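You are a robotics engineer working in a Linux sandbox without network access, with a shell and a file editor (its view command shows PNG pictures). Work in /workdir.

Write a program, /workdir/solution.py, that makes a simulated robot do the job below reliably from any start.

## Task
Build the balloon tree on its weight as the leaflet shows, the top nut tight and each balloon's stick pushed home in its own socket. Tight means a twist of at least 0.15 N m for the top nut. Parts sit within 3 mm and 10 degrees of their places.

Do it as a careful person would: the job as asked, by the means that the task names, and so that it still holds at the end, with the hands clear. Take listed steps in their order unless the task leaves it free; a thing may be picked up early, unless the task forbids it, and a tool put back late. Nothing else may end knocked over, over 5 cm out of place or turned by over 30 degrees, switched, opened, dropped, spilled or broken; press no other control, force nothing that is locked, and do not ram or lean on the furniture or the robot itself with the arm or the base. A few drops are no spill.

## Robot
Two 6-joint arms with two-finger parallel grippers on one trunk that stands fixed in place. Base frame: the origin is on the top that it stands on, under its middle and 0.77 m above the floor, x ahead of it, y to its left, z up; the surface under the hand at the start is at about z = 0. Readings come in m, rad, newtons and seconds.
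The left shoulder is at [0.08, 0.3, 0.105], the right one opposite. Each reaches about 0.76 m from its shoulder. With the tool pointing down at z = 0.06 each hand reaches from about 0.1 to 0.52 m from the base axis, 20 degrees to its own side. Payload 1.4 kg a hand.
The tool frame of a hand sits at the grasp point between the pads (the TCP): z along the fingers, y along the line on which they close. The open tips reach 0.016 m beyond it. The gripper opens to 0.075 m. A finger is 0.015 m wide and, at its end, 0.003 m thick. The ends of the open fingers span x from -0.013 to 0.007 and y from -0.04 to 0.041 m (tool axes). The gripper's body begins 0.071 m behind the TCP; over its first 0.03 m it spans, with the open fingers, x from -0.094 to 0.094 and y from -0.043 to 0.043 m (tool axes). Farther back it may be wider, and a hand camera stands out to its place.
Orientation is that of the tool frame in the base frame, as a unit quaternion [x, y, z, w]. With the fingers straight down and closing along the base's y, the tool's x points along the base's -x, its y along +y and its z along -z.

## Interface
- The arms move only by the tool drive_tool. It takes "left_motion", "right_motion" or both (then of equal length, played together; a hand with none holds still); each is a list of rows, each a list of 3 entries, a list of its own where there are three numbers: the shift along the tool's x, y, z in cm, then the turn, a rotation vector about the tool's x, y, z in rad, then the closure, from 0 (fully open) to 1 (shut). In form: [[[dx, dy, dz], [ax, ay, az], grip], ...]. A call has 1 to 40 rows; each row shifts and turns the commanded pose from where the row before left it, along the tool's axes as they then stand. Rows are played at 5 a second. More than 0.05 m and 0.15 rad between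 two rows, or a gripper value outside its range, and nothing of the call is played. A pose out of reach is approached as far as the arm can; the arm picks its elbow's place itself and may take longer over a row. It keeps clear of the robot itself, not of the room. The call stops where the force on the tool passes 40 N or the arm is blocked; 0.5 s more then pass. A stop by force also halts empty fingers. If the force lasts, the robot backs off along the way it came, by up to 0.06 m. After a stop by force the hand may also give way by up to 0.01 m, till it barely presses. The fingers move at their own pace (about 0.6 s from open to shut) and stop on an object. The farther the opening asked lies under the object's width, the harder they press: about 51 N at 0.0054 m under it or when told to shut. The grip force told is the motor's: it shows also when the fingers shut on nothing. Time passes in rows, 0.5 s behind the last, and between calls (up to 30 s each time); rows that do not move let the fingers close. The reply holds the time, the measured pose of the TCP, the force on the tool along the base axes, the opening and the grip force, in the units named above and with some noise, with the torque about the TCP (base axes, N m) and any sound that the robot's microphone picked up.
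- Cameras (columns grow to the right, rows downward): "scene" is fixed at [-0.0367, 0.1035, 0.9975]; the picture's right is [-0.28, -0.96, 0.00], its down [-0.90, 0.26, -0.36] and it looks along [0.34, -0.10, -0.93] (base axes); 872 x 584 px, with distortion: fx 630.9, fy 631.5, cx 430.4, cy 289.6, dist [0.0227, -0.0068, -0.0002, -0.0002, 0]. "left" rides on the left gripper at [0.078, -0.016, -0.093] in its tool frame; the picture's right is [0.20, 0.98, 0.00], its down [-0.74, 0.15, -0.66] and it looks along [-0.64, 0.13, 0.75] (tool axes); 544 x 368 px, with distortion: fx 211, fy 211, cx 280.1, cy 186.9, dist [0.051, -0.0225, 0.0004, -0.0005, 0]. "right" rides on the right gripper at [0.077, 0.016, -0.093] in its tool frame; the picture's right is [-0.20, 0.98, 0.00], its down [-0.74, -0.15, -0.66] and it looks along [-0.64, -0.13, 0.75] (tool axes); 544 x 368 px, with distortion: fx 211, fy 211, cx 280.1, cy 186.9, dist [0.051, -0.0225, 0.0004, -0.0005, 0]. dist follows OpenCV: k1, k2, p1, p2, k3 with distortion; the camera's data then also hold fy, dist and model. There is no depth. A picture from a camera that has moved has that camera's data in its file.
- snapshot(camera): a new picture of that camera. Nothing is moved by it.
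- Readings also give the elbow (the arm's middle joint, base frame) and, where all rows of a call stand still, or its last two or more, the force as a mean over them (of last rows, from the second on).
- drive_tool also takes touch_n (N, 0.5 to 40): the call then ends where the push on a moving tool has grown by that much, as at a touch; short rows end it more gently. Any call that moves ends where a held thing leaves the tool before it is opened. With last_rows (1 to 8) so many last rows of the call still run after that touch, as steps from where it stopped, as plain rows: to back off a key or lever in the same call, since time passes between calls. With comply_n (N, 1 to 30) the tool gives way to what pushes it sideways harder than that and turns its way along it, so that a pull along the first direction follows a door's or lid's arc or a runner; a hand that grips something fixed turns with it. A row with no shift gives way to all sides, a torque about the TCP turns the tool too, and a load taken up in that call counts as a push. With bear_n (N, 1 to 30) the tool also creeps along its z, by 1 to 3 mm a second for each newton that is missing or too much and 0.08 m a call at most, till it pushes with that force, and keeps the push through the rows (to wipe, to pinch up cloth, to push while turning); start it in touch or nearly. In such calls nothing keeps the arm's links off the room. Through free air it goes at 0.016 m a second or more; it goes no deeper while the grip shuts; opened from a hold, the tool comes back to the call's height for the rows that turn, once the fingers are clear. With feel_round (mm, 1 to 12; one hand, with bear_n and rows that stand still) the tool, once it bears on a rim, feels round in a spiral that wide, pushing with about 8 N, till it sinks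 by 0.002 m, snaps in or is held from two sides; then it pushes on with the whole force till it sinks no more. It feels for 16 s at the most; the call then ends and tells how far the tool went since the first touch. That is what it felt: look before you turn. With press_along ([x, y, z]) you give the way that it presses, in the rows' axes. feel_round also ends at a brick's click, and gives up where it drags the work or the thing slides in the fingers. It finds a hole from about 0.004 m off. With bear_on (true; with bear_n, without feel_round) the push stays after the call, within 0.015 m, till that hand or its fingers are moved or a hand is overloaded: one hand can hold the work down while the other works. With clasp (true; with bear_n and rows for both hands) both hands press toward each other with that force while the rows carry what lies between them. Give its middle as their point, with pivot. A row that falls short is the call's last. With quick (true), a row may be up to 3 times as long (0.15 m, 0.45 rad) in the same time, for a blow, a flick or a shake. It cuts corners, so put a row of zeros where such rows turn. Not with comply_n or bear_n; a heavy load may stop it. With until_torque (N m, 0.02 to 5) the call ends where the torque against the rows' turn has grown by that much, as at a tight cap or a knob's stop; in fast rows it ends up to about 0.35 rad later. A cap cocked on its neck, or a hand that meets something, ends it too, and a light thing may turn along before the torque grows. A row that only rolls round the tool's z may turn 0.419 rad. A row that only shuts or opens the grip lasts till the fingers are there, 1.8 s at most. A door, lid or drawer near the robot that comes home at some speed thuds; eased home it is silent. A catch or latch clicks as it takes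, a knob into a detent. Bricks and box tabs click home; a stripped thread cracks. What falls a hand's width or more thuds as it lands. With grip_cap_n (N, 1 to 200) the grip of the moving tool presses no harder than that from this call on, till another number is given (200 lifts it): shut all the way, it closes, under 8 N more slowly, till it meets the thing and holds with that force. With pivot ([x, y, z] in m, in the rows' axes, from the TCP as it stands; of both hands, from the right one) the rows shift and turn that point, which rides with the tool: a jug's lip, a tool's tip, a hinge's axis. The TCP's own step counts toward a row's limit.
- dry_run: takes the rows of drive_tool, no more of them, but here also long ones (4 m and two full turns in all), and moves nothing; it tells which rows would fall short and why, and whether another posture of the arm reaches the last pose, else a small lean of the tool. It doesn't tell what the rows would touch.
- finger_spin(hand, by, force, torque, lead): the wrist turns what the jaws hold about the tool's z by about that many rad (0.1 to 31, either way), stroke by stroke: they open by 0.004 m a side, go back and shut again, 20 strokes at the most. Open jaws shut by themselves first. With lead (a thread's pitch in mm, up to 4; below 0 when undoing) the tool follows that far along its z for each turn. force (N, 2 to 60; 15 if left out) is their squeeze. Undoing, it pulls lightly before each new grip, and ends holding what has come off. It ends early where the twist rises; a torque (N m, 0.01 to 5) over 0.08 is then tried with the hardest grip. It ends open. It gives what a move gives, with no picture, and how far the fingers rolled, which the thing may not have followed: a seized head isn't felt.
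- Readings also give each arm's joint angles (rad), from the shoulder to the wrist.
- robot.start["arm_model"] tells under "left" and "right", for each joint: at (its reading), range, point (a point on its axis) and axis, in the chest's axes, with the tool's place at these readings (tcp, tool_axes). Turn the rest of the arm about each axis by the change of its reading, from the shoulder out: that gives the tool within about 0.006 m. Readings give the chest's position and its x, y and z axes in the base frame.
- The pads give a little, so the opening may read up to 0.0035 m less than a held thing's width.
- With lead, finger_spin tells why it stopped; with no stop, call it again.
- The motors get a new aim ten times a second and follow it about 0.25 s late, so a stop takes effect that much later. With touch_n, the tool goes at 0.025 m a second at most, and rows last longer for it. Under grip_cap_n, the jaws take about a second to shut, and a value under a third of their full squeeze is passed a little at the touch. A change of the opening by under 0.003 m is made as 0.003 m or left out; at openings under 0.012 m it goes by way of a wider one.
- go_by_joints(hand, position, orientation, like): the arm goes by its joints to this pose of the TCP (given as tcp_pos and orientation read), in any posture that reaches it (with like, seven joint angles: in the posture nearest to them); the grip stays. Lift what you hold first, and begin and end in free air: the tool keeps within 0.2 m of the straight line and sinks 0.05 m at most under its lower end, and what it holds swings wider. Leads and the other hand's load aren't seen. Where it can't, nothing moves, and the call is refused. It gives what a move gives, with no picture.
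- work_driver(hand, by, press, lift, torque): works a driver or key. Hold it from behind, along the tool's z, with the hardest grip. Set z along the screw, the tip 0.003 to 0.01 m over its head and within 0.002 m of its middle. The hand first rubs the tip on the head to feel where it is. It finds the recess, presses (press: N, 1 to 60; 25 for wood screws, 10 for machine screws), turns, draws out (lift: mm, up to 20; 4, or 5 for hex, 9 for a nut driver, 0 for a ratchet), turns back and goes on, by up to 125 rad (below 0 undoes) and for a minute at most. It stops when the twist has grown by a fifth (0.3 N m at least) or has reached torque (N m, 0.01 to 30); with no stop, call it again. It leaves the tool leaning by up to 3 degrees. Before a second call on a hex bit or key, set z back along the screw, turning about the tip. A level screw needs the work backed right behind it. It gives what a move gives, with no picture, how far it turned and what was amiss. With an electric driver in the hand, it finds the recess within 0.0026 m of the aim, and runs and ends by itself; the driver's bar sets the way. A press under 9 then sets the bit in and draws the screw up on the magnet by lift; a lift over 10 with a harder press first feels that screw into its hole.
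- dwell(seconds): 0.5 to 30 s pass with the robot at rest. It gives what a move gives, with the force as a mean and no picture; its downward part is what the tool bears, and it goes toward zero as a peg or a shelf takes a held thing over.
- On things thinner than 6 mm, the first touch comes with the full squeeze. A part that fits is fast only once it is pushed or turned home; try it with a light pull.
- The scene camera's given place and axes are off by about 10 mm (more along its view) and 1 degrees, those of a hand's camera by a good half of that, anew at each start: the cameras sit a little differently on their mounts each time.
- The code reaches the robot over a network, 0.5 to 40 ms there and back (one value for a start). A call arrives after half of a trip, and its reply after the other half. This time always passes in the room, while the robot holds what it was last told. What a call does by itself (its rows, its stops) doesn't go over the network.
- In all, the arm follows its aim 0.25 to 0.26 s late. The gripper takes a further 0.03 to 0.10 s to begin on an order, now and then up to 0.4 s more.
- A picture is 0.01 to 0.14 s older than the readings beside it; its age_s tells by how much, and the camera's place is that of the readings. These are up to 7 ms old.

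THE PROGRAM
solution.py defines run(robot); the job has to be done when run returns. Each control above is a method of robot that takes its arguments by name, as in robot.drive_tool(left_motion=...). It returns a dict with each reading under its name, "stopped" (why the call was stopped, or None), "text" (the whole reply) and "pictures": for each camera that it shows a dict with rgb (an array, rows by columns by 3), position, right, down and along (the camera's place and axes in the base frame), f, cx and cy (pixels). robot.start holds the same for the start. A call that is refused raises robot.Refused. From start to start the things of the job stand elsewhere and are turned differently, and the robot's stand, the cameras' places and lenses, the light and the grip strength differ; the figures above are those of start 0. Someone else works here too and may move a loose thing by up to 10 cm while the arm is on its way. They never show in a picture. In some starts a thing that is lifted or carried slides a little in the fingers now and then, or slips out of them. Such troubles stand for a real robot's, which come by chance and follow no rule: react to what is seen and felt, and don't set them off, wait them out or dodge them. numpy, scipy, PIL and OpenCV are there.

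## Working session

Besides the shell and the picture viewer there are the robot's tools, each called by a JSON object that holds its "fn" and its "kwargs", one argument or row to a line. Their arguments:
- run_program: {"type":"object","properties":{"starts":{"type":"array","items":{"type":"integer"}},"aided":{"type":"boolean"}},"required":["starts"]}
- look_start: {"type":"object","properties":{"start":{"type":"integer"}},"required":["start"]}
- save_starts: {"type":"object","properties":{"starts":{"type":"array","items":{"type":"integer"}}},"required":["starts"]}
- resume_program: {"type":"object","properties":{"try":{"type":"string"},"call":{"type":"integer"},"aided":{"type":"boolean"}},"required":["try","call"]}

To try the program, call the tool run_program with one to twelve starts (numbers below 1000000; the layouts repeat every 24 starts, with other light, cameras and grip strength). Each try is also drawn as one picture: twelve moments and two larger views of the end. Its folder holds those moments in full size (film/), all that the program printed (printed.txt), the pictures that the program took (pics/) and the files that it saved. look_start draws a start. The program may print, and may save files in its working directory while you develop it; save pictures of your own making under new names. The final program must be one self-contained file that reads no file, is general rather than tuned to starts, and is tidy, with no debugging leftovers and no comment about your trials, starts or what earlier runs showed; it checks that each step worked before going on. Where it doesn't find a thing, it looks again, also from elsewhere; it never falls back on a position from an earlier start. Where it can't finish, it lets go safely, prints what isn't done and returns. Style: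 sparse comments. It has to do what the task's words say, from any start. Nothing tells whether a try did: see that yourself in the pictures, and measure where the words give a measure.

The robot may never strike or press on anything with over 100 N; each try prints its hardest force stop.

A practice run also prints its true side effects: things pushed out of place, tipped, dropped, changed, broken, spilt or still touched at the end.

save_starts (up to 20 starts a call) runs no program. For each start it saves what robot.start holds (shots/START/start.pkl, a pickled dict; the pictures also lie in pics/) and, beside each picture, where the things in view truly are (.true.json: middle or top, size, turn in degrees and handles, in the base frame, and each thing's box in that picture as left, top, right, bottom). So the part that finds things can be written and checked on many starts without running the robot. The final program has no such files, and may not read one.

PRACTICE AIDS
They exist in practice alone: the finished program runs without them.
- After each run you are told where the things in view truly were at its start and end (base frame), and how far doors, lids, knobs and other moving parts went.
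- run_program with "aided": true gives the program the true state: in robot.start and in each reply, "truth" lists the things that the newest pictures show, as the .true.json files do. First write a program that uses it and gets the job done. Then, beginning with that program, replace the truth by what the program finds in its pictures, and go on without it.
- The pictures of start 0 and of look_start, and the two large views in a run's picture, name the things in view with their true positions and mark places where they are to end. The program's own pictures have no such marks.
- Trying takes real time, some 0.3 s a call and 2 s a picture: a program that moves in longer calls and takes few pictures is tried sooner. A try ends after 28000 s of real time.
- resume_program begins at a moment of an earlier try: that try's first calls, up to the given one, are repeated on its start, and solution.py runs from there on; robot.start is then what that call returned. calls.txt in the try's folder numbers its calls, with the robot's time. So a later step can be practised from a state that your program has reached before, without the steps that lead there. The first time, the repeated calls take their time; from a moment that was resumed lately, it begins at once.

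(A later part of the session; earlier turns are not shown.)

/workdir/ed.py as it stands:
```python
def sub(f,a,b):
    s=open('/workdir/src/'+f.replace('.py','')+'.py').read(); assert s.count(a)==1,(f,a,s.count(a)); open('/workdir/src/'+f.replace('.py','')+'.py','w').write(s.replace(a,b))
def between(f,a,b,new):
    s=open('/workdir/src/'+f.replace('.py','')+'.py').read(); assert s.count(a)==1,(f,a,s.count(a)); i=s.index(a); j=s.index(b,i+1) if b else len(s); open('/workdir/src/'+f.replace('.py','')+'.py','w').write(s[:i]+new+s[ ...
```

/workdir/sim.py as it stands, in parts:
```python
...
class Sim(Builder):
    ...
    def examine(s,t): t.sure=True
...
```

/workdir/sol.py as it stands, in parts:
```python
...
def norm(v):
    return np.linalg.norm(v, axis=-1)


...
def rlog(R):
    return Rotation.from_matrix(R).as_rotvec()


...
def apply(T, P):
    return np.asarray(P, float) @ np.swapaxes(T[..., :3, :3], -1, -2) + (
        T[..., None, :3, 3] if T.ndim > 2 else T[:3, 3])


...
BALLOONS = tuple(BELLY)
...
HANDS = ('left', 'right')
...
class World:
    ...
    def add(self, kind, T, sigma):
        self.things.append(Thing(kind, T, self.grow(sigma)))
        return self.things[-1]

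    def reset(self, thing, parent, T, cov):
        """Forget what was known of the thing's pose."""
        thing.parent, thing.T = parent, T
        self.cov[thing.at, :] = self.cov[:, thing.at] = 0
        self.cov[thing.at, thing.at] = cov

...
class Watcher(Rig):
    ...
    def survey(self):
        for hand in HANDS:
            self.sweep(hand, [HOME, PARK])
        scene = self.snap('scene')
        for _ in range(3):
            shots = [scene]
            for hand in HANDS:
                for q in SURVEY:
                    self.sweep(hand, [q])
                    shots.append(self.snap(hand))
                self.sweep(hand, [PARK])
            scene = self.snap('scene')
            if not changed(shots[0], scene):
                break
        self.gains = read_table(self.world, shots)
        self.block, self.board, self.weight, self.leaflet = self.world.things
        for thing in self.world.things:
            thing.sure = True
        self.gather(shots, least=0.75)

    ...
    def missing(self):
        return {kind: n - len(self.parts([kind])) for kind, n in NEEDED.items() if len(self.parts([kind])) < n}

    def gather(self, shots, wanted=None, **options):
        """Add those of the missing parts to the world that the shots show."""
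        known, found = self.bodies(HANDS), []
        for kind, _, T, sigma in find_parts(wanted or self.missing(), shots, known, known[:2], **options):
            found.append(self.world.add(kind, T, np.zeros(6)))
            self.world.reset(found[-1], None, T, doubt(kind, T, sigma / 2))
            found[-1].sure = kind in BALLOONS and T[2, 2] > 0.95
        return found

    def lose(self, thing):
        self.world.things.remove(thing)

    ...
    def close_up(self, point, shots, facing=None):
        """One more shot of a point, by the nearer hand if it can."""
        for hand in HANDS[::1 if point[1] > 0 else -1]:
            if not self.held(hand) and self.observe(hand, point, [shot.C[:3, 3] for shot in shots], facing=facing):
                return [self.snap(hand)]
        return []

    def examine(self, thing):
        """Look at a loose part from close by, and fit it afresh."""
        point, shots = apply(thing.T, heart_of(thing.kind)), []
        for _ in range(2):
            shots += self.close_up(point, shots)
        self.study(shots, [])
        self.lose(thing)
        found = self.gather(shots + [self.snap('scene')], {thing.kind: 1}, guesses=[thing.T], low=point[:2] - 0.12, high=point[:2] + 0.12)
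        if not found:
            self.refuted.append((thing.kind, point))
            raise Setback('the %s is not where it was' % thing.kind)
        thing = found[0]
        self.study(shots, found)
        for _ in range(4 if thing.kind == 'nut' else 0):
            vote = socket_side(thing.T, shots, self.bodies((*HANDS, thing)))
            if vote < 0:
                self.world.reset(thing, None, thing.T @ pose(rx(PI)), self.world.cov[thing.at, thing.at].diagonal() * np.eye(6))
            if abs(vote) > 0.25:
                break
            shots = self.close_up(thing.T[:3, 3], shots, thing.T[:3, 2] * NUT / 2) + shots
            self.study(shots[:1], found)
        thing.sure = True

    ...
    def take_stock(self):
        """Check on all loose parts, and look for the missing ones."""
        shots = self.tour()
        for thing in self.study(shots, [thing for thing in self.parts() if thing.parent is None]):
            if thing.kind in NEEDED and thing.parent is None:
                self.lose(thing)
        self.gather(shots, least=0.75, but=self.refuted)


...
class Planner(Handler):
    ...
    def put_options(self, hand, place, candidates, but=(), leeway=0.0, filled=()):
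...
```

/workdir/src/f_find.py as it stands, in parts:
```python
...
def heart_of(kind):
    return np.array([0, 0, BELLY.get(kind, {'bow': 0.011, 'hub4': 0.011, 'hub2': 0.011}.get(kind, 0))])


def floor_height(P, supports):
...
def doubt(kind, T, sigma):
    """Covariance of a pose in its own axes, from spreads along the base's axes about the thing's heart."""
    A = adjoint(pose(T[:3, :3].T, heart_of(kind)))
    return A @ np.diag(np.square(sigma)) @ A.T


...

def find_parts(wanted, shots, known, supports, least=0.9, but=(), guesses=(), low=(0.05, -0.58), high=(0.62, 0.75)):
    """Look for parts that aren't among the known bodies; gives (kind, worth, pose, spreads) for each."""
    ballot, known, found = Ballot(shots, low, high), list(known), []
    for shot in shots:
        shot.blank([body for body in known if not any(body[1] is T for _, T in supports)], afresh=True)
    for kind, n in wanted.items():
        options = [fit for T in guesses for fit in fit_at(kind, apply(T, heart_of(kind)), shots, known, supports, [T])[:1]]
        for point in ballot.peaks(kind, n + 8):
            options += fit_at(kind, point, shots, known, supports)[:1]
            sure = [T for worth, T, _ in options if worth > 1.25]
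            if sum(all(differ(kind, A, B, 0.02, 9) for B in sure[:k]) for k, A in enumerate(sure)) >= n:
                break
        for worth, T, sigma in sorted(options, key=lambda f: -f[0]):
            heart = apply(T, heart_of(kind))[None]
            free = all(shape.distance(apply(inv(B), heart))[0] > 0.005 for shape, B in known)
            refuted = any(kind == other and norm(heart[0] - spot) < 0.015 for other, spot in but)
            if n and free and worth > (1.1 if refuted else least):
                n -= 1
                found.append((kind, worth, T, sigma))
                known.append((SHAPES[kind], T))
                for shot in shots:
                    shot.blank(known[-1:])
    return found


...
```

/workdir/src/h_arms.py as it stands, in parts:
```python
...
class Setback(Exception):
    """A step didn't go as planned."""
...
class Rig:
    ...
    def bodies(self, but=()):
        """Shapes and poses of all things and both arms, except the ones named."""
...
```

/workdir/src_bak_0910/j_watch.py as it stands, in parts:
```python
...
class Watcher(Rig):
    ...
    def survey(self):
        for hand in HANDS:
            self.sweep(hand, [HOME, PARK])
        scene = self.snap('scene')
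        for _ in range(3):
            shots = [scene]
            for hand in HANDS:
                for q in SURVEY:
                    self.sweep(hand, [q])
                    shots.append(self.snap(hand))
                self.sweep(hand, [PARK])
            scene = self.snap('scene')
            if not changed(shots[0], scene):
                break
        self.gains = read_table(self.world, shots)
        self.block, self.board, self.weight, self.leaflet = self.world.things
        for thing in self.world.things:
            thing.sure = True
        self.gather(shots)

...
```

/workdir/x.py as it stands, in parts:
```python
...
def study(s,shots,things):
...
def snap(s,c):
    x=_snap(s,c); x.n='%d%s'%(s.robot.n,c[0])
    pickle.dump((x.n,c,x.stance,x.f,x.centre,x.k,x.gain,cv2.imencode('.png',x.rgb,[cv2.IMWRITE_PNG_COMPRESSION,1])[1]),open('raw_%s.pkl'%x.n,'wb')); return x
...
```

```bash
cd /workdir && cat src/m_build.py src/n_run.py
```

```text
# ---------------------------------------------------------------- building the tree

SEATED_ON = np.diag(np.square([0.0005, 0.0005, 0.002, 0.02, 0.02, 0.05]))
STROKE = 1.7
PATIENCE = 50


class Builder(Planner):

    def __init__(self, robot):
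        super().__init__(robot)
        self.stood = self.tight = self.done = False
        self.handovers = 0

    def stand_weight(self):
        """Drag the weight by its rod to where the tree can be built."""
        weight, goal = self.weight, self.best_stand()
        parts = [(thing.shape, thing.T) for thing in self.tree() if thing is not weight]
        free = [g for g in grasps('weight') for B in [tool_beads('left', g.opening)]
                if clearance_of(apply(g.G, B[:, :3]), B[:, 3], parts) > 0.003]
        for _ in range(5):
            W, options = weight.T, []
            if not free or not differ('weight', W, goal, 0.008, 0.07):
                break
            for share in (1, 0.8, 0.6, 0.45, 0.3):
                way = [blend(W, goal, s) for s in np.linspace(0, share, 6)]

                def dragging(T, G, grasp):
                    return taking(T, G, grasp)[:3] + [(at @ G, grasp.opening, 0.008) for at in way[1:]] + [
                        (backed(way[-1] @ G, grasp.approach - 0.015), grasp.opening, 0.008)]

                options = [(ease - 3 * grasp.spot[2, 3], hand, grasp) for hand in HANDS for grasp, ease in eases(rated(
                    self.room(hand, (OTHER[hand], weight)), W[None], free, dragging)).items()]
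                if options:
                    break
            if not options:
                break
            _, hand, grasp = max(options, key=lambda option: option[0])
            self.make_room(hand, [at @ grasp.G for at in way])
            self.take(hand, weight, grasp, W)
            try:
                self.glide(hand, way[-1] @ inv(weight.T), 0.004, force=4 * EZ, about=weight.T)
            finally:
                self.release(hand, grasp.opening)
                T = pose(rz(heading(weight.T[:3, 0])), apply(weight.T, grasp.spot[:3, 3]) * [1, 1, 0])
                self.world.reset(weight, None, T, np.diag(np.square([0.005, 0.005, 0, 0, 0, 0.06])))
            self.retreat(hand, grasp.approach)
            self.look([hand, 'scene'])
        self.stood = True

    def offset(self, thing, place, S, aside=np.zeros(3)):
        """How far the thing's lower end lies beside its way in, and how far above its seat."""
        D = inv(self.site(place) @ S) @ self.where(thing)
        bottom = thing.shape.corners[:, 2].min()
        return norm((apply(D, [0, 0, bottom]) - aside)[:2]), D[2, 3]

    def measure(self, hand, place, S, afresh):
        """See the held thing over its place from two sides; gives the cameras that go on watching."""
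        thing, other, room = self.held(hand), OTHER[hand], self.room(hand)
        seat, grasp, stubby = self.site(place) @ S, self.holding(hand), thing.kind == 'bow'
        keep_off = [(thing.shape, seat)] + [body for tool, _, _ in place.putting(seat, grasp.G, grasp) for body in arm_bodies(
            room.stand @ links(hand, room.solve(tool)[0]), grasp.opening)]
        point = apply(raised(seat, place.depth + HOVER / 2 + stubby * PEG / 2), [0, 0, thing.shape.corners[:, 2].min()])
        shots = []
        for _ in range(2 + afresh):
            if self.observe(other, point, [shot.C[:3, 3] for shot in shots], keep_off, axis=seat[:3, 2], level=stubby):
                shots.append(self.snap(other))
        self.world.loosen(self.weight, NUDGED)
        shots.append(self.snap(hand))
        if len(shots) > 2 and (afresh or stubby):
            self.refit(hand, shots, 0.08 if afresh else 0.17)
        self.check_load(hand, [], shots)
        return HANDS if len(shots) > 1 else [hand]

    def line_up(self, hand, place, S, cameras):
        """Bring the thing to just over its place."""
        thing = self.held(hand)
        tip = [0, 0, thing.shape.corners[:, 2].min()]
        for attempt, up in enumerate((0.004, 0.003, 0.003)):
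            goal = raised(self.site(place) @ S, place.depth + up)
            if attempt == 0:
                self.glide(hand, goal @ inv(thing.T), 0.004)
            self.servo(hand, goal @ inv(thing.T), apply(thing.T, tip), goal[:3, 2], 0.0007, 0.016, 5)
            if thing in self.look(cameras, [thing]):
                raise Setback('the %s is not in the fingers as it was' % thing.kind)
            if self.offset(thing, place, S)[0] < 0.0007:
                break

    def feel_in(self, hand, place, S, mouth):
        """Enter a mouth in short steps. Where they meet its rim, the thing is lifted off and aimed anew, in a widening spiral."""
        thing, seat = self.held(hand), self.site(place) @ S
        tip, aside, misses, rise, before = apply(thing.T, [0, 0, thing.shape.corners[:, 2].min()]), np.zeros(3), 0, 0, 0
        for _ in range(22):
            beside, height = self.offset(thing, place, S, aside)
            if beside > 0.005 or height < max(mouth - 0.006, place.rest + 0.0012):
                return beside < 0.005
            stalled = rise < 0 and before - 0.001 < height < mouth + 0.002
            misses += stalled and beside < 0.0009
            aside = rz(2.4 * misses) @ EX * 0.0005 * np.sqrt(max(misses - 1, 0))
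            if stalled and (beside > 0.0009 or misses % 3 == 0):
                rise = 0.002
            else:
                rise = -0.003 if beside < 0.0009 or height < mouth + 0.0005 else 0
            self.servo(hand, seat @ pose(None, aside + EZ * (height + rise)) @ inv(thing.T), tip, seat[:3, 2], 0, 0.016, 1, 1)
            before = height
        return False

    def sink(self, hand, place, S, up, jiggles):
        """Lower the thing along its way to so far above its seat, jiggling it if it catches."""
        thing, seat = self.held(hand), self.site(place) @ S
        self.glide(hand, raised(seat, up - 0.001) @ inv(thing.T), 0.002 if up > place.depth - 0.02 else 0.005)
        for reach in (0.001, 0.0016, 0.0022)[:jiggles]:
            height = self.offset(thing, place, S)[1]
            if height < up + 0.003:
                break
            a = np.arange(1, 21) * PI / 5
            shifts = np.c_[np.cos(a), np.sin(a), 0 * a] * (reach * np.minimum(np.minimum(a, a[-1] - a) / 1.5, 1))[:, None]
            path = raised(seat, height - 0.006) @ pose(rz(30 * reach * np.sin(0.75 * a)), shifts) @ inv(thing.T)
            self.follow(hand, self.room(hand).solve(path)[0])
            self.glide(hand, raised(seat, max(up - 0.001, height - 0.012)) @ inv(thing.T), 0.002)
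        return self.offset(thing, place, S)[1] < up + 0.003

    def slide_home(self, hand, place, S, cameras):
        thing = self.held(hand)
        mouths = (place.depth, place.depth - (ROD_TOP - SHOULDER))[:1 + (thing.kind == 'sleeve')]
        if not all(self.feel_in(hand, place, S, mouth) for mouth in mouths):
            return False
        for up in sorted({max(place.depth - down, place.rest) for down in (0.018, 1)}, reverse=True):
            if not self.sink(hand, place, S, up, 3 if thing.kind in ON_ROD else 1):
                return False
        if place is not TOP_NUT:
            seat = self.site(place) @ S
            self.glide(hand, raised(seat, -0.002) @ inv(thing.T), force=-4 * seat[:3, 2])
            self.play(hand, [self.arms[hand].q])
        self.world.loosen(self.weight, NUDGED)
        self.check_load(hand, cameras)
        beside, height = self.offset(thing, place, S)
        return beside < 0.003 and -0.004 < height - place.rest < (0.0025 if thing.kind in BALLOONS else 0.0022)

    def put(self, hand, place):
        thing, grasp = self.held(hand), self.holding(hand)
        T = self.put_options(hand, place, [grasp], leeway=0.003)[grasp][1]
        S, tools = inv(self.site(place)) @ T, [stage[0] for stage in place.putting(T, grasp.G, grasp)]
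        self.make_room(hand, tools)
        self.reach(hand, tools[2])
        for attempt in range(3):
            cameras = self.measure(hand, place, S, attempt > 0)
            before, grasp = grasp, self.holding(hand)
            if norm(rlog(before.G[:3, :3] @ thing.T[:3, :3])) > 0.3 or not self.put_options(hand, place, [grasp], leeway=0.005):
                raise Setback('the %s has slid in the fingers' % thing.kind)
            seated = False
            try:
                self.line_up(hand, place, S, cameras)
                seated = self.slide_home(hand, place, S, cameras)
            finally:
                if not seated:
                    self.glide(hand, raised(self.site(place) @ S, place.depth + HOVER) @ inv(thing.T), 0.004)
                    self.world.loosen(self.weight, 4 * NUDGED)
            if seated:
                break
        else:
            self.shunned[hand].append(tools[0])
            thing.sure = False
            raise Setback('the %s does not go in' % place.name)
        seat = inv(self.weight.T) @ raised(self.site(place) @ (S if thing.kind in SUNK else np.eye(4)), place.rest)
        self.release(hand, grasp.width + 0.008)
        self.world.reset(thing, self.weight, seat, SEATED_ON)
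        self.placed[place] = thing
        self.retreat(hand, 0.03)
        self.world.loosen(self.weight, NUDGED)
        self.look(cameras, [thing])

    def turn_nut(self, hand, tilt, roll, **options):
        """Roll the hand about the nut; gives the twist that the wrist reads at the end."""
        here = over_nut(hand, self.weight.T, np.zeros(1), tilt)[0]
        start = heading(here[:3, :3].T @ self.tool(hand)[:3, 0])
        rolls = np.linspace(start, roll, int(abs(roll - start) / 0.12) + 2)[1:]
        reading = self.follow(hand, self.room(hand).solve(over_nut(hand, self.weight.T, rolls, tilt))[0], **options)
        if reading['stopped']:
            raise Setback('the %s hand was held up at the nut' % hand)
        return reading[hand + '_wrist_torque'][2]

    def tighten(self, hand, idle):
        """Wind the arm up against the nut; true if the nut bears the twist."""
        arm = self.arms[hand]
        self.set_gap(hand, 0, grip_cap_n=40)
        step, borne = np.linalg.solve(jacobian(hand, self.posture(hand)), [0, 0, 0, 0, 0, -0.02]), []
        for _ in range(16):
            borne.append(self.play(hand, [arm.aim + step])[hand + '_wrist_torque'][2] - idle)
            if len(borne) > 1 and min(borne[-2:]) > 0.24:
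                break
        self.play(hand, [arm.q])
        return min(borne[-2:]) > 0.24

    def screw_nut(self):
        nut, W, rolls = self.placed[TOP_NUT], self.weight.T, np.linspace(-STROKE, STROKE + 0.3, 9)
        rooms = {hand: self.room(hand, (OTHER[hand], nut), 0.04) for hand in HANDS}
        for tilt, hand in ((tilt, hand) for tilt in np.arange(0, 0.16, 0.02) for hand in HANDS):
            q, margin = rooms[hand].solve(over_nut(hand, W, rolls, tilt))
            if margin.min() > 0.02 and rooms[hand].clearance(q).min() > 0:
                sweep = [body for at in q for body in arm_bodies(rooms[hand].stand @ links(hand, at), 0.04)]
                braces = self.brace_poses(OTHER[hand], self.where(nut)[:3, 3], sweep)
                if len(braces):
                    break
        else:
            raise Setback('the nut cannot be turned here')
        other = OTHER[hand]
        self.travel(hand, PARK)
        try:
            self.brace(other, braces[0], 12)
            self.set_free_gap(hand, 0.04)
            self.reach(hand, shifted(over_nut(hand, W, np.zeros(1), tilt + 0.2)[0], 0.035 * EZ))
            self.look([hand])
            self.glide(hand, over_nut(hand, self.weight.T, np.zeros(1), tilt)[0], 0.004)
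            self.tight = self.run_nut(hand, tilt)
        finally:
            self.set_gap(hand, 0.04, grip_cap_n=200)
            self.lean(other, np.zeros(3))
        self.turn_nut(hand, tilt, 0)
        self.glide(hand, shifted(over_nut(hand, self.weight.T, np.zeros(1), tilt + 0.2)[0], 0.035 * EZ))
        self.glide(other, shifted(self.tool(other), 0.012 * EZ))
        self.retreat(other, 0.03)
        for thing in self.parts(SOCKETS):
            self.world.loosen(thing, np.diag(np.square([0, 0, 0, 0, 0, 0.06])))
        self.world.loosen(nut, SEATED_ON)
        self.look(HANDS)
        self.tight &= self.offset(nut, TOP_NUT, np.eye(4))[1] < 0.003
        if not self.tight:
            raise Setback('the nut is not tight')

    def run_nut(self, hand, tilt):
        """Screw the nut down stroke by stroke, with a grip that slips before the thread is overloaded."""
        nut, idle = self.placed[TOP_NUT], [0.1]
        for _ in range(20):
            self.turn_nut(hand, tilt, -STROKE)
            self.servo(hand, over_nut(hand, self.weight.T, np.array([-STROKE]), tilt)[0], within=0.001, tries=2)
            if abs(self.set_gap(hand, 0, grip_cap_n=20) - 0.025) > 0.003:
                raise Setback('the fingers did not shut on the nut')
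            for roll in np.linspace(-STROKE, STROKE, 2 if nut.T[2, 3] > TOP_NUT.T[2, 3] + 0.003 else 5)[1:]:
                twist_read = self.turn_nut(hand, tilt, roll)
                if twist_read < np.median(idle) + 0.08:
                    idle.append(twist_read)
                elif self.tighten(hand, np.median(idle)):
                    nut.T = pose(nut.T[:3, :3], TOP_NUT.T[:3, 3])
                    return True
                else:
                    break
            self.set_gap(hand, 0.04)
            nut.T = shifted(nut.T, -min(0.0006, nut.T[2, 3] - TOP_NUT.T[2, 3]) * EZ)
        return False

    def inspect(self, place):
        """Look closely at a part of the tree; if it isn't in its place, it counts as missing."""
        thing, shots = self.placed[place], []
        for _ in range(2):
            shots += self.close_up(apply(self.where(thing), heart_of(thing.kind)), shots)
        self.world.loosen(self.weight, NUDGED)
        self.world.loosen(thing, np.diag(np.square([0.001, 0.001, 0.003, 0.04, 0.04, 0.3])))
        if thing in self.heed(self.study(shots, [thing])):
            del self.placed[place]
            self.lose(thing)
            raise Setback('the %s is not in its place' % place.name)
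        thing.sure = True

    def look_over(self):
        shots = []
        for hand in HANDS:
            if self.observe(hand, apply(self.weight.T, [0, 0, 0.13]), [shot.C[:3, 3] for shot in shots]):
                shots.append(self.snap(hand))
            self.travel(hand, PARK)
        self.heed(self.study(shots + [self.snap('scene')], []))
        self.done = all(thing.sure for thing in self.placed.values())

    def set_aside(self, wanted, part, hand, grasp, T):
        if not part.sure:
            return self.examine(part)
        self.fetch(hand, part, grasp, T)
        self.set_down(hand, [(WEIGHT_ROOM, pose(None, thing.T[:3, 3] * [1, 1, 0])) for thing in [self.weight, *wanted]])

    def advance(self):
        """Do the next thing that the leaflet asks for."""
        held = [thing for thing in self.parts() if thing.parent in HANDS]
        if not held:
            self.handovers = 0
            self.look(['scene'])
            for slab in (self.block, self.board):
                if not slab.sure:
                    self.locate(slab)
            for place, thing in self.placed.items():
                if not thing.sure:
                    return self.inspect(place)
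        if not self.stood and not held:
            return self.stand_weight()
        if TOP_NUT in self.placed and not self.tight:
            return self.screw_nut()
        places = self.open_places()
        if not places:
            return self.look_over()
        things = held or [thing for thing in self.parts({place.kind for place in places}) if thing.parent is None]
        if not things:
            raise Setback('the %s cannot be found' % places[0].name)
        unsure = [thing for thing in things if not thing.sure and not held]
        if unsure:
            return self.examine(unsure[0])
        plan = self.handovers < 5 and self.choose(places, things, EFFORTS[:2])
        obstacle = not plan and not held and self.in_the_way(places, things)
        if obstacle:
            return self.set_aside(things, *obstacle)
        plan = plan or self.handovers < 5 and self.choose(places, things, EFFORTS[2:])
        awkward = not plan and not held and (self.any_take(things, 0.002) or self.any_take(things, 0.004))
        if awkward:
            return self.set_aside(things, *awkward)
        if not plan:
            things[0].sure = False
            raise Setback('no way was found to bring the %s in' % ' or the '.join(place.name for place in places))
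        place, thing, hand, grasp, T, handover = plan
        if not held:
            self.fetch(hand, thing, grasp, T)
        elif handover:
            self.handovers += 1
            self.hand_over(hand, *handover)
        else:
            self.put(hand, place)

    def recover(self):
        """After a setback: unload the arms, and find out how things stand."""
        for hand in HANDS:
            self.relax(hand)
            if self.held(hand) and self.arms[hand].gap < 0.002:
                self.lose(self.held(hand))
        if self.locate(self.weight):
            self.stood = False
        for hand in HANDS:
            if self.held(hand) and not self.held(hand).sure:
                self.set_down(hand)
        if self.missing() and not any(map(self.held, HANDS)):
            self.take_stock()

    def build(self):
        troubled, patience, placed = False, PATIENCE, 0
        while not self.done and patience > 0:
            try:
                if troubled:
                    self.recover()
                troubled, patience = False, patience - 1
                self.advance()
            except (Setback, self.robot.Refused) as trouble:
                print('Setback:', trouble)
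                troubled, patience = True, patience - 3
            if len(self.placed) > placed:
                patience, placed = PATIENCE, len(self.placed)

    def stand_down(self):
        """Lay down what is held, and take the hands away."""
        for hand in HANDS:
            try:
                if self.held(hand):
                    self.set_down(hand)
                self.travel(hand, PARK)
            except (Setback, self.robot.Refused) as trouble:
                print('Setback:', trouble)

    def undone(self):
        return [place.name for place in PLACES if place not in self.placed] + ['tightening of the nut'] * (not self.tight)


def run(robot):
    job = Builder(robot)
    try:
        job.survey()
    except (Setback, robot.Refused) as trouble:
        print('Setback:', trouble)
    else:
        job.build()
    job.stand_down()
    print('Not done: %s.' % ', '.join(job.undone()) if job.undone() else 'The balloon tree is built.')
```

```bash
cd /workdir && cat src/c_models.py && sed -n 1,60p src/e_world.py
```

```text
def ring_probes(shape, x, y):
    for s in np.linspace(-0.9, 0.9, 6):
        for k in (1, -1):
            shape.probe([[k * (x + 0.02), s * y, 0], [s * x, k * (y + 0.02), 0]], EZ, 'wood')


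def slab_shape(x, y, z):
    s = Shape(0.008).solid(brick((-x, x), (-y, y), (0, z)), 'grey', probes=0)
    s.probe(brick(np.linspace(-1, 1, 6) * (x - 0.008), np.linspace(-1, 1, 6) * (y - 0.008), [z]), EZ, 'grey')
    ring_probes(s, x, y)
    return s.done(2)


def leaflet_shape():
    side = ((-0.0965, 0), (0.054, 0.265), (0.057, 0.265), (-0.0935, 0))
    s = Shape(0.008).solid([[x, y, z] for x in (-0.21, 0.21) for y, z in side], 'white', 1e-3, False, probes=0)
    s.solid([[x, y, z] for x in (-0.2, 0.2) for y, z in ((-0.09, 0), (0.0965, 0), (0.056, 0.26))])
    for x in np.linspace(-0.2, 0.2, 9):
        s.probe([[x, -0.0965 + 0.568 * z, z] for z in (0.006, 0.02, 0.06)], -EY, 'white')
        s.probe([[x, -0.105, 0], [x, -0.125, 0]], EZ, 'wood')
    s.probe(brick((-0.24, -0.222, 0.222, 0.24), (-0.09, -0.07), [0]), EZ, 'wood')
    return s.done(1)


DECK, SHOULDER, ROD_TOP = 0.035, 0.116, 0.1276
BOW_HOLE = np.array([0, -0.048, DECK])


def weight_shape():
    s = Shape(0.005).solid(brick((-0.065, 0.065), (-0.07, 0.07), (0, DECK)), 'navy', probes=0)
    for x, side in ((0.0438, 1), (0.0565, -1), (-0.0438, -1), (-0.0565, 1)):
        s.outline([[x, -side * 0.07, DECK], [x, side * 0.07, DECK]], EZ, 'gold', False)
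    rows = np.linspace(-0.062, 0.062, 7)
    s.probe(brick((-0.034, -0.015, 0.015, 0.034), rows, [DECK]), EZ, 'navy')
    s.probe(brick((-0.05, 0.05), rows, [DECK]), EZ, 'gold')
    ring_probes(s, 0.065, 0.07)
    s.step = 0.002
    s.outline(circle(0.0035, 0, 12)[::-1] + BOW_HOLE, EZ, 'any')
    s.solid(np.vstack([square(0.0049, DECK - 0.001), square(0.0049, SHOULDER)]), 'any', probes=0)
    return s.solid(drum(0.004, SHOULDER - 0.001, 0.004, ROD_TOP, 12), 'any', 3e-4, probes=0).done(1)


SLEEVE, HUB, NUT = 0.0233, 0.0177, 0.034


def sleeve_shape():
    s = Shape(0.002).solid(drum(0.011, -SLEEVE / 2, 0.011, SLEEVE / 2), 'gold', probes=24)
    for turn in (0, PI):
        s.outline(circle(0.0075, SLEEVE / 2), EZ, 'gold', at=pose(rx(turn)))
    return s.done(0)


def socket_poses(azimuths, tilt, radius, z):
    return [pose(rz(np.radians(a))) @ pose(ry(np.radians(tilt)), [radius, 0, z]) for a in azimuths]


SOCKETS = {'hub4': socket_poses((45, 135, 225, 315), 50, 0.03175, 0.0216),
           'hub2': socket_poses((0, 180), 32, 0.0314, 0.0208)}


def hub_shape(sockets):
    s = Shape(0.002).solid(drum(0.014, 0, 0.014, HUB), 'white')
    s.outline(square(0.00515, HUB), EZ, 'white')
    s.outline(square(0.00515, 0), EZ, 'white', at=pose(rx(PI)))
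    for at in sockets:
        s.solid(drum(0.0071, -0.021, 0.0071, 0, 16), 'white', at=at, probes=10)
        s.outline(circle(0.0033, 0, 12), EZ, 'white', at=at)
    return s.done(len(sockets))


def nut_shape():
    s = Shape(0.002).solid(drum(0.0127, -NUT / 2, 0.0127, NUT / 2), 'rose', 2e-4, probes=24)
    s.outline(circle(0.0032, NUT / 2, 12), EZ, 'rose')
    return s.outline(circle(0.0042, NUT / 2, 12), EZ, 'rose', at=pose(rx(PI))).done(0)


PEG = 0.0125


def bow_shape():
    s = Shape(0.002).solid(np.vstack([square(0.014, 0), square(0.014, 0.0015)]), 'plain', probes=0)
    s.probe(brick(*[np.linspace(-0.011, 0.011, 4)] * 2, [0]), -EZ, 'white')
    s.solid(drum(0.003, -PEG, 0.003, 0.001, 12), 'plain', probes=0).probe([[0, 0, -0.011], [0, 0, -0.006]], -EZ, 'white')
    rings = ((0.015, 0.002), (0.02, 0.005), (0.019, 0.01), (0.0145, 0.019), (0.0065, 0.026))
    return s.solid(np.vstack([circle(r, z, 16) for r, z in rings]), 'red', 15e-4, False, probes=30).done(4)


HEART = np.array([[0, 69], [13, 80], [36, 103], [40.5, 112], [41, 124], [34, 133], [21, 138.5], [7, 134], [0, 122]]) / 1000
BELLY = {'pink': 0.108, 'purple': 0.108, 'teal': 0.105, 'star': 0.093}
STICK = 0.0525


def inflated(seam, apex):
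    rings = [np.insert(apex + (np.array(seam) - apex) * np.cos(a), 1, 0.016 * np.sin(a), axis=1)
             for a in np.radians([0, 30, -30, 60, -60, 85, -85])]
    return np.vstack(rings)


def balloon_shape(kind):
    s = Shape(0.002)
    s.solid(np.vstack([circle(0.0018, 0, 12), drum(0.003, 0.001, 0.003, STICK + 0.001, 12)]), 'white', 1e-4, False, probes=0)
    s.solid(np.vstack([circle(0.003, STICK, 12), drum(0.008, 0.061, 0.008, 0.07, 12)]), 'white', 3e-4, False, probes=0)
    s.probe(brick([0], [0], np.linspace(0.024, 0.064, 14)), 0 * EZ, 'white')
    s.step, apex = 0.004, np.array([0, BELLY[kind]])
    if kind == 'teal':
        lobes = [circle(0.04, 0, 20)[:, :2] + apex]
    elif kind == 'star':
        a = np.arange(10) * PI / 5
        rim = np.c_[np.sin(a), np.cos(a)] * np.tile([0.0415, 0.0258], 5)[:, None] + apex
        lobes = [[rim[k - 1], rim[k], rim[k + 1], apex] for k in range(0, 10, 2)]
    else:
        lobes = [HEART, HEART * [-1, 1]]
    for seam in lobes:
        s.solid(inflated(seam, apex), 'gold' if kind == 'star' else kind, 1e-3, False, probes=40 // len(lobes))
    return s.done(2)


def finger_shape():
    """The finger on the tool's +y side, with its pad in the plane y = 0."""
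    cuts = [np.array([[xp, 0, z], [xp, yp, z], [xm, 0, z], [xm, ym, z]]) / 1000 for z, xp, yp, xm, ym in (
        (15, 6, 2.8, -4.4, 2.8), (12, 6.8, 2.8, -7.6, 3), (-3, 6.8, 4.8, -20, 4), (-22, 6.8, 10.5, -33, 5),
        (-46, 6.8, 21, -50, 8), (-63, 13, 24, -80, 12))]
    s = Shape(0.003)
    for k in range(5):
        s.solid(np.vstack(cuts[k:k + 2]), 'grey' if k < 4 else None, 15e-5, False)
    return s.done()


def limb(*solids):
    s = Shape(1)
    for points in solids:
        s.solid(points)
    return s.done()


def axle(radius, half, centre=(0, 0, 0)):
    return apply(pose(rx(PI / 2), centre), drum(radius, -half, radius, half, 8))


BALLOONS = tuple(BELLY)
SHAPES = {'weight': weight_shape(), 'block': slab_shape(0.115, 0.125, 0.022), 'board': slab_shape(0.085, 0.115, 0.018),
          'leaflet': leaflet_shape(), 'sleeve': sleeve_shape(), 'nut': nut_shape(), 'bow': bow_shape(),
          **{kind: hub_shape(at) for kind, at in SOCKETS.items()}, **{kind: balloon_shape(kind) for kind in BALLOONS}}
FINGER = finger_shape()
PALM = limb(brick((-0.094, 0.012), (-0.048, 0.048), (-0.09, -0.063)))
LINKS = [limb(drum(0.05, -0.105, 0.05, -0.04, 8), axle(0.042, 0.05, (0.02, 0, 0))),
         limb(brick((-0.03, 0.03), (-0.036, 0.036), (0, 0.264)), axle(0.04, 0.048, (0, 0, 0.264))),
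         limb(brick((-0.09, 0.03), (-0.048, 0.048), (-0.03, 0.06)), brick((-0.087, -0.033), (-0.03, 0.03), (0.05, 0.245))),
         limb(axle(0.032, 0.036), brick((-0.092, -0.03), (-0.031, 0.031), (0, 0.105))),
         limb(drum(0.032, -0.03, 0.032, 0.04, 8)),
         limb(drum(0.032, -0.13, 0.032, -0.08, 8) - [0.044, 0, 0], brick((-0.02, 0.1), (-0.022, 0.022), (-0.135, -0.09)))]


# ---------------------------------------------------------------- estimate of robot and things

LINK_MASS = ((0, (0, 0, 0)), (1.3, (0, 0, 0.14)), (1.0, (-0.055, 0, 0.125)), (0.45, (-0.05, 0, 0.05)),
             (0.35, (0, 0, 0.005)), (0.65, (-0.035, 0, -0.08)))
JOINT_AXIS = (2, 1, 1, 1, 0, 2)
FLEX = np.array([0.0006, 0.0014, 0.005, 0.014, 0.013])
BACKLASH = np.array([0.0036, 0.0006, 0.0005, 0.0007, 0.0017, 0.002])


def read_joints(hand, reading):
    """The joint angles, made finer by the reading of the tool's pose."""
    q = np.delete(reading[hand + '_joint angles'], 2)
    T = fk(hand, q)
    R = Rotation.from_quat(reading[hand + '_orientation']).as_matrix()
    weight = np.repeat([7.0, 1.0], 3)
    J = jacobian(hand, q) * weight[:, None]
    miss = np.r_[reading[hand + '_tcp_pos'] - T[:3, 3], rlog(R @ T[:3, :3].T)] * weight
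    return q + np.linalg.solve(J.T @ J + np.eye(6), J.T @ miss)


def joint_twists(hand, frames):
    axes = np.array([F[:3, k] for F, k in zip(frames, JOINT_AXIS)])
    if hand == 'left':
        axes *= np.array([-1, 1, 1, 1, -1, -1])[:, None]
    points = np.array([F[:3, 3] for F in frames[:5] + frames[4:5]])
    return np.vstack([np.cross(points, axes).T, axes.T])


def gravity_torque(hand, q):
    frames = links(hand, q)
    loads = [np.r_[0, 0, -9.81 * m, np.cross(apply(F, c), [0, 0, -9.81 * m])] for F, (m, c) in zip(frames, LINK_MASS)]
    return np.sum(np.cumsum(loads[::-1], 0)[::-1] * joint_twists(hand, frames).T, 1)


def finger_poses(tool, gap):
    return [tool @ side @ pose(None, [0, gap / 2, 0]) for side in (np.eye(4), MIRROR)]


class Stance:
    """One arm's readings: joint angles, the way each joint last went, and the opening."""

    def __init__(self, hand, q, way, gap):
        self.q, self.way, self.gap = np.array(q), np.array(way), gap
        self.terms = np.hstack([np.eye(6), np.eye(6), np.diag(gravity_torque(hand, q))[:, 1:], -np.diag(way)])


class Thing:
    def __init__(self, kind, T, at):
        self.kind, self.shape, self.T, self.at = kind, SHAPES[kind], T, at
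        self.parent, self.seen, self.agreement, self.sure = None, 0, 0, False


class World:
    """A Gaussian estimate of the arms' errors, the cameras' places and the things' poses."""

    DRIFT = 0.001
    PLAY = 0.0006
```

```bash
cd /workdir && ls runs/040_start21/ | head -20; ls runs/040_start21/film | head -20; cat t84.py; cat ed.py
```

```text
calls.txt
ck.txt
ck0047.pkl
ck0049.pkl
ck0057.pkl
ck0064.pkl
ck0071.pkl
ck0085.pkl
ck0119.pkl
ck0136.pkl
ck0170.pkl
ck0178.pkl
ck0191.pkl
ck0249.pkl
ck0262.pkl
ck0295.pkl
ck0304.pkl
ck0317.pkl
ck0355.pkl
ck0366.pkl
00_0s.png
01_76s.png
02_132s.png
03_241s.png
04_424s.png
05_519s.png
06_729s.png
07_929s.png
08_1154s.png
09_1229s.png
10_1424s.png
11_1472s.png
import sys,re
from x import *
PICS[0]=False
def exams(run):
    """(kind, job, shots) of each examine in a run"""
    L=open('runs/%s/log.txt'%run).read()
    for m in re.finditer(r'examine (\w+) #(\d+)[^\n]*\n(?:.*\n)*?\s*gather [^\n]*?-> ([^\n]*?) missing[^\n]*#(\d+)',L):
        kind,a,b=m.group(1),int(m.group(2)),int(m.group(4))
        ck=max(int(f[-8:-4]) for f in glob.glob('runs/%s/ck[0-9]*.pkl'%run) if int(f[-8:-4])<=a)
        job=offline(run,ck)
        ks=sorted([f.split('raw_')[1][:-4] for f in glob.glob('runs/%s/raw_*.pkl'%run) if a<int(f.split('raw_')[1][:-5])<=b],key=lambda k:int(k[:-1]))
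        shots=[raw(run,k) for k in ks]
        for t in job.world.things: t.shape=SHAPES[t.kind]
        for hh in HANDS:
            st=shots[-1].stance[hh]; job.arms[hh].q,job.arms[hh].way,job.arms[hh].gap=st.q,st.way,st.gap; job.world.wander(hh,1.0)
        for s in shots: job.world.aim(s); s.blank([],afresh=True)
        job.study(shots[:-1],[])
        ts=[t for t in job.parts([kind]) if t.parent is None and not t.sure] or [t for t in job.parts([kind]) if t.parent is None]
        if ts: yield kind,job,ts[0],shots,m.group(3),a
if __name__=='__main__':
    run,want=sys.argv[1:3]
    for kind,job,t,shots,res,a in exams(run):
        if kind!=want: continue
        point=apply(t.T,heart_of(kind)); job.lose(t); known=job.bodies(HANDS)
        print(a,kind,'prior',short(t.T),np.degrees(angle(t.T[:3,2],EZ)).round(),'was',res,[s.n for s in shots])
        for s in shots: s.blank(known[2:],afresh=True)
        b=Ballot(shots,point[:2]-.12,point[:2]+.12)
        for s in shots: s.blank(known[2:],afresh=True)
        for p in b.peaks(kind,4)+[point]:
            print('  peak',(p*1e3).round(),' | '.join('%.2f %s t%d'%(w,short(T),np.degrees(angle(T[:3,2],EZ))) for w,T,_ in fit_at(kind,p,shots,known,known[:2])[:4]))
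        T,ag=settle(kind,t.T,shots,known,LOOSE); print('  prior settle',round(ag,2),colour_score(t.shape,T[None],shots).round(2),short(T),np.degrees(angle(T[:3,2],EZ)).round())
        if len(sys.argv)<4: break
def sub(f,a,b):
    s=open('/workdir/src/'+f.replace('.py','')+'.py').read(); assert s.count(a)==1,(f,a,s.count(a)); open('/workdir/src/'+f.replace('.py','')+'.py','w').write(s.replace(a,b))
def between(f,a,b,new):
    s=open('/workdir/src/'+f.replace('.py','')+'.py').read(); assert s.count(a)==1,(f,a,s.count(a)); i=s.index(a); j=s.index(b,i+1) if b else len(s); open('/workdir/src/'+f.replace('.py','')+'.py','w').write(s[:i]+new+s[j:])
```

```bash
cd /workdir && cp -r src src_bak_1020 && cat > /tmp/e1.py <<'EOF'
import sys; sys.path.insert(0,'/workdir')
from ed import *
sub('e_world',"self.parent, self.seen, self.agreement, self.sure = None, 0, 0, False","self.parent, self.seen, self.agreement, self.worth, self.sure = None, 0, 0, 0, False")
sub('f_find',"least=0.9, but=()","least=0.8, but=()")
sub('j_watch',"self.gather(shots, least=0.75)","self.gather(shots)")
between('j_watch',"    def gather(self","    def lose(",'''    def gather(self, shots, wanted=None, deck=False, **options):
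        """Add those of the missing parts to the world that the shots show, on the boards, the table or also the weight's deck."""
        known, found = self.bodies(HANDS), []
        for kind, worth, T, sigma in find_parts(wanted or self.missing(), shots, known, known[:2 + deck], **options):
            found.append(self.world.add(kind, T, np.zeros(6)))
            self.world.reset(found[-1], None, T, doubt(kind, T, sigma / 2))
            found[-1].worth, found[-1].sure = worth, kind in BALLOONS and T[2, 2] > 0.95 and worth > 1
        return found

''')
between('j_watch',"    def examine(self","        for _ in range(4 if thing.kind == 'nut'",'''    def examine(self, thing):
        """Look at a loose part from close by, and fit it afresh."""
        shots = []
        for least in (0.7, 0.85):
            point = apply(thing.T, heart_of(thing.kind))
            for _ in range(2):
                shots += self.close_up(point, shots)
            self.study(shots[-2:], [])
            self.lose(thing)
            deck = bool(floor_height(point, [(self.weight.shape, self.weight.T)]))
            found = self.gather(shots + [self.snap('scene')], {thing.kind: 1}, deck, least=least, guesses=[thing.T],
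                                low=point[:2] - 0.12, high=point[:2] + 0.12)
            if not found:
                self.refuted.append((thing.kind, point))
                raise Setback('the %s is not where it was' % thing.kind)
            thing = found[0]
            if thing.worth > 1.1 and norm(apply(thing.T, heart_of(thing.kind)) - point) < 0.03:
                break
        self.study(shots, found)
''')
sub('j_watch',"        self.gather(shots, least=0.75, but=self.refuted)","""        self.gather(shots, but=self.refuted)
        if self.missing():
            self.gather(shots, deck=True, least=0.95, but=self.refuted, low=self.weight.T[:2, 3] - 0.1, high=self.weight.T[:2, 3] + 0.1)""")
sub('m_build',"""            if norm(rlog(before.G[:3, :3] @ thing.T[:3, :3])) > 0.3 or not self.put_options(hand, place, [grasp], leeway=0.005):
""","""            turned = norm(rlog((before.G @ thing.T)[:3, :3]))
            if turned > 0.3 or not self.put_options(hand, place, [grasp], leeway=0.005):
""")
EOF
python /tmp/e1.py && grep -n "def gather\|def examine\|'gather'\|gather" x.py sim.py | head; cat sim.py | head -80; cat simall.sh; grep -n "def bodies" -A14 src/h_arms.py
```

```text
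x.py:66:wrap_method('gather',False,lambda s,r,*a:' '.join('%s%s/t%d'%(t.kind,short(t.T),np.degrees(angle(t.T[:3,2],EZ))) for t in r)+' missing %s'%s.missing())
sim.py:51:    def examine(s,t): t.sure=True
"""Kinematic dry run of the whole plan on a layout's true poses."""
from x import *
import x
from truth import truth
def poses(s):
    fn='/workdir/shots/%d/poses.pkl'%s
    if os.path.exists(fn): return pickle.load(open(fn,'rb'))
    st=pickle.load(open('/workdir/shots/%d/start.pkl'%s,'rb')); shots=[Shot(c,p,None) for c,p in st['pictures'].items()]
    for x in shots: x.blank([])
    out=[]; seen=[]
    for t in sum([truth(k) for k in (s,s+24) if k<40],[]):
        k=KIND.get(t['name']) or ('leaflet' if 'leaflet' in t['name'] else None); c=np.array(t['centre'])
        if not k or any(k==a and norm(c-b)<.02 for a,b in seen): continue
        seen.append((k,c)); y,tl=np.radians([t['yaw'],t.get('tilt') or 0]); sh=SHAPES[k]
        if k in('weight','block','board','leaflet'): out.append((k,pose(rz(y),c*[1,1,0]))); continue
        Rs=[rz(y)] if tl<.2 else [rz(y+a)@rx(tl) for a in ((0,PI) if k in BALLOONS else (0,PI/2,PI,-PI/2))]
        Ts=np.array([pose(R,c-R@sh.middle) for R in Rs]); G=brick(*[np.linspace(-.02,.02,7)]*2,[0])
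        out.append((k,Ts[np.argmax([colour_score(sh,pose(None,G)@T,shots).max() for T in Ts])]))
    out.sort(key=lambda o:(['block','board','weight','leaflet']+[o[0]]).index(o[0])); pickle.dump(out,open(fn,'wb')); return out
class Fake:
    Refused=KeyError
    def __init__(s,st): s.start,s.n,s.log,s.truth=st,0,[],None
class Eye: pass
class Sim(Builder):
    def __init__(s,n,seed=0):
        super().__init__(Fake(pickle.load(open('/workdir/shots/%d/start.pkl'%n,'rb')))); r=np.random.default_rng(n+100*seed)
        for h in HANDS: s.world.error[h][:6]=r.normal(size=6)*.022; s.arms[h].q=s.arms[h].aim=PARK
        for k,T in poses(n): s.world.add(k,T,np.zeros(6)).sure=True
        if not s.parts(['leaflet']): s.world.add('leaflet',pose(rz(-PI/2),[.64,-.06,0]),np.zeros(6))
        s.block,s.board,s.weight,s.leaflet=[s.parts([k])[0] for k in('block','board','weight','leaflet')]; s.hops=0; s.ev=[]
    def play(s,h,aims,**o): s.robot.n+=1; return {'stopped':None,h+'_wrist_torque':[0,0,0]}
    def follow(s,h,path,force=None,**o):
        a=s.arms[h]; q=np.array(path[-1]); a.q=a.aim=q-Stance(h,q,a.way,0).terms@s.world.error[h]; return s.play(h,[])
    def servo(s,h,goal,*a,**k): s.follow(h,[s.room(h).solve(goal)[0]])
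    def set_gap(s,h,gap,**o):
        s.arms[h].gap=gap if gap else s.width; return s.arms[h].gap
    def grip(s,h,t,g,*a): s.width=g.width-.001; super().grip(h,t,g,*a)
    def snap(s,c): e=Eye(); e.C=s.tool(c)@s.world.mount[c] if c in HANDS else np.eye(4); return e
    def study(s,shots,things): return []
    def check_load(s,*a): pass
    def relax(s,h): pass
    def draw_out(s,*a): return True
    def locate(s,b): return False
    def take_stock(s): pass
    def run_nut(s,h,t): s.placed[TOP_NUT].T=TOP_NUT.T; return True
    def hand_over(s,*a): s.ev.append('h'); super().hand_over(*a)
    def set_down(s,h,*a,**k):
        t=s.held(h); s.ev.append('DOWN:'+t.kind); super().set_down(h,*a,**k); p=apply(t.T,heart_of(t.kind)); s.ev.append('z%.0f'%(p[2]*1e3))
        if t.kind in BALLOONS: R=rz(heading(t.T[:3,2])+PI/2)@rx(np.radians(83)); t.T=pose(R,[*(p-R@heart_of(t.kind))[:2],.003])
        else: t.T=max(at_rest(t.kind,p,[]),key=lambda T:T[:3,2]@t.T[:3,2])
    def examine(s,t): t.sure=True
    def put(s,h,p): super().put(h,p); s.ev.append(p.kind[:2]+h[0].upper()+'~'*bool(s.any_spin)+'!'*bool(s.tries>20))
    def advance(s):
        if any(not t.parent for t in s.parts()): s.robot,r=None,s.robot; pickle.dump(s,open('/workdir/simlog/%s.pkl'%s.tag,'wb')); s.robot=r
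        return x._adv(s)
    def recover(s):
        s.ev.append('SETBACK'); s.nset=getattr(s,'nset',0)+1
        if s.nset>1: raise RuntimeError('setbacks')
        x._rec(s)
if __name__=='__main__':
    import io,contextlib
    os.makedirs('simlog',exist_ok=True); seed=int(sys.argv[1])
    for n in map(int,sys.argv[2:]):
        LOG[0]=open('simlog/%d_%d.txt'%(n,seed),'w'); t0=time.process_time(); j=Sim(n,seed); j.tag='%d_%d'%(n,seed); miss=j.missing(); out=io.StringIO()
        try:
            with contextlib.redirect_stdout(out): j.build()
        except RuntimeError: pass
        except Exception: j.ev.append(traceback.format_exc()[-400:])
        print(n,miss or '',short(j.weight.T)[:-4],'%.0f'%np.degrees(heading(j.weight.T[:3,0])),' '.join(j.ev),'|',' / '.join(dict.fromkeys(out.getvalue().replace('Setback: ','').split('\n'))),'cpu%.0f'%(time.process_time()-t0),flush=True)
#!/bin/bash
# simall.sh SEED layouts...
export OMP_NUM_THREADS=1 OPENBLAS_NUM_THREADS=1
S=$1; shift; python -c "import dev"
printf "%s\n" "$@" | xargs -P2 -I{} python sim.py $S {} 2>&1 | sed 's/ sl[LR]//g; s/ the / /g' | cut -c1-${W:-210}
101:    def bodies(self, but=()):
102-        """Shapes and poses of all things and both arms, except the ones named."""
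103-        out = [(thing.shape, self.where(thing)) for thing in self.world.things
104-               if thing not in (*but, *self.ignored) and thing.parent not in but]
105-        for hand in HANDS:
106-            if hand not in but:
107-                out += arm_bodies(self.world.stand(hand) @ links(hand, self.posture(hand)), self.arms[hand].gap)
108-        return out + self.unknown
109-
110-    def room(self, hand, but=(), gap=None, laden=True):
111-        load = self.held(hand) if laden else None
112-        return Room(hand, self.world, self.bodies((hand, *but)), self.arms[hand].gap if gap is None else gap,
113-                    load and (load.shape, load.T), self.shunned[hand])
114-
115-    def snap(self, camera):
```

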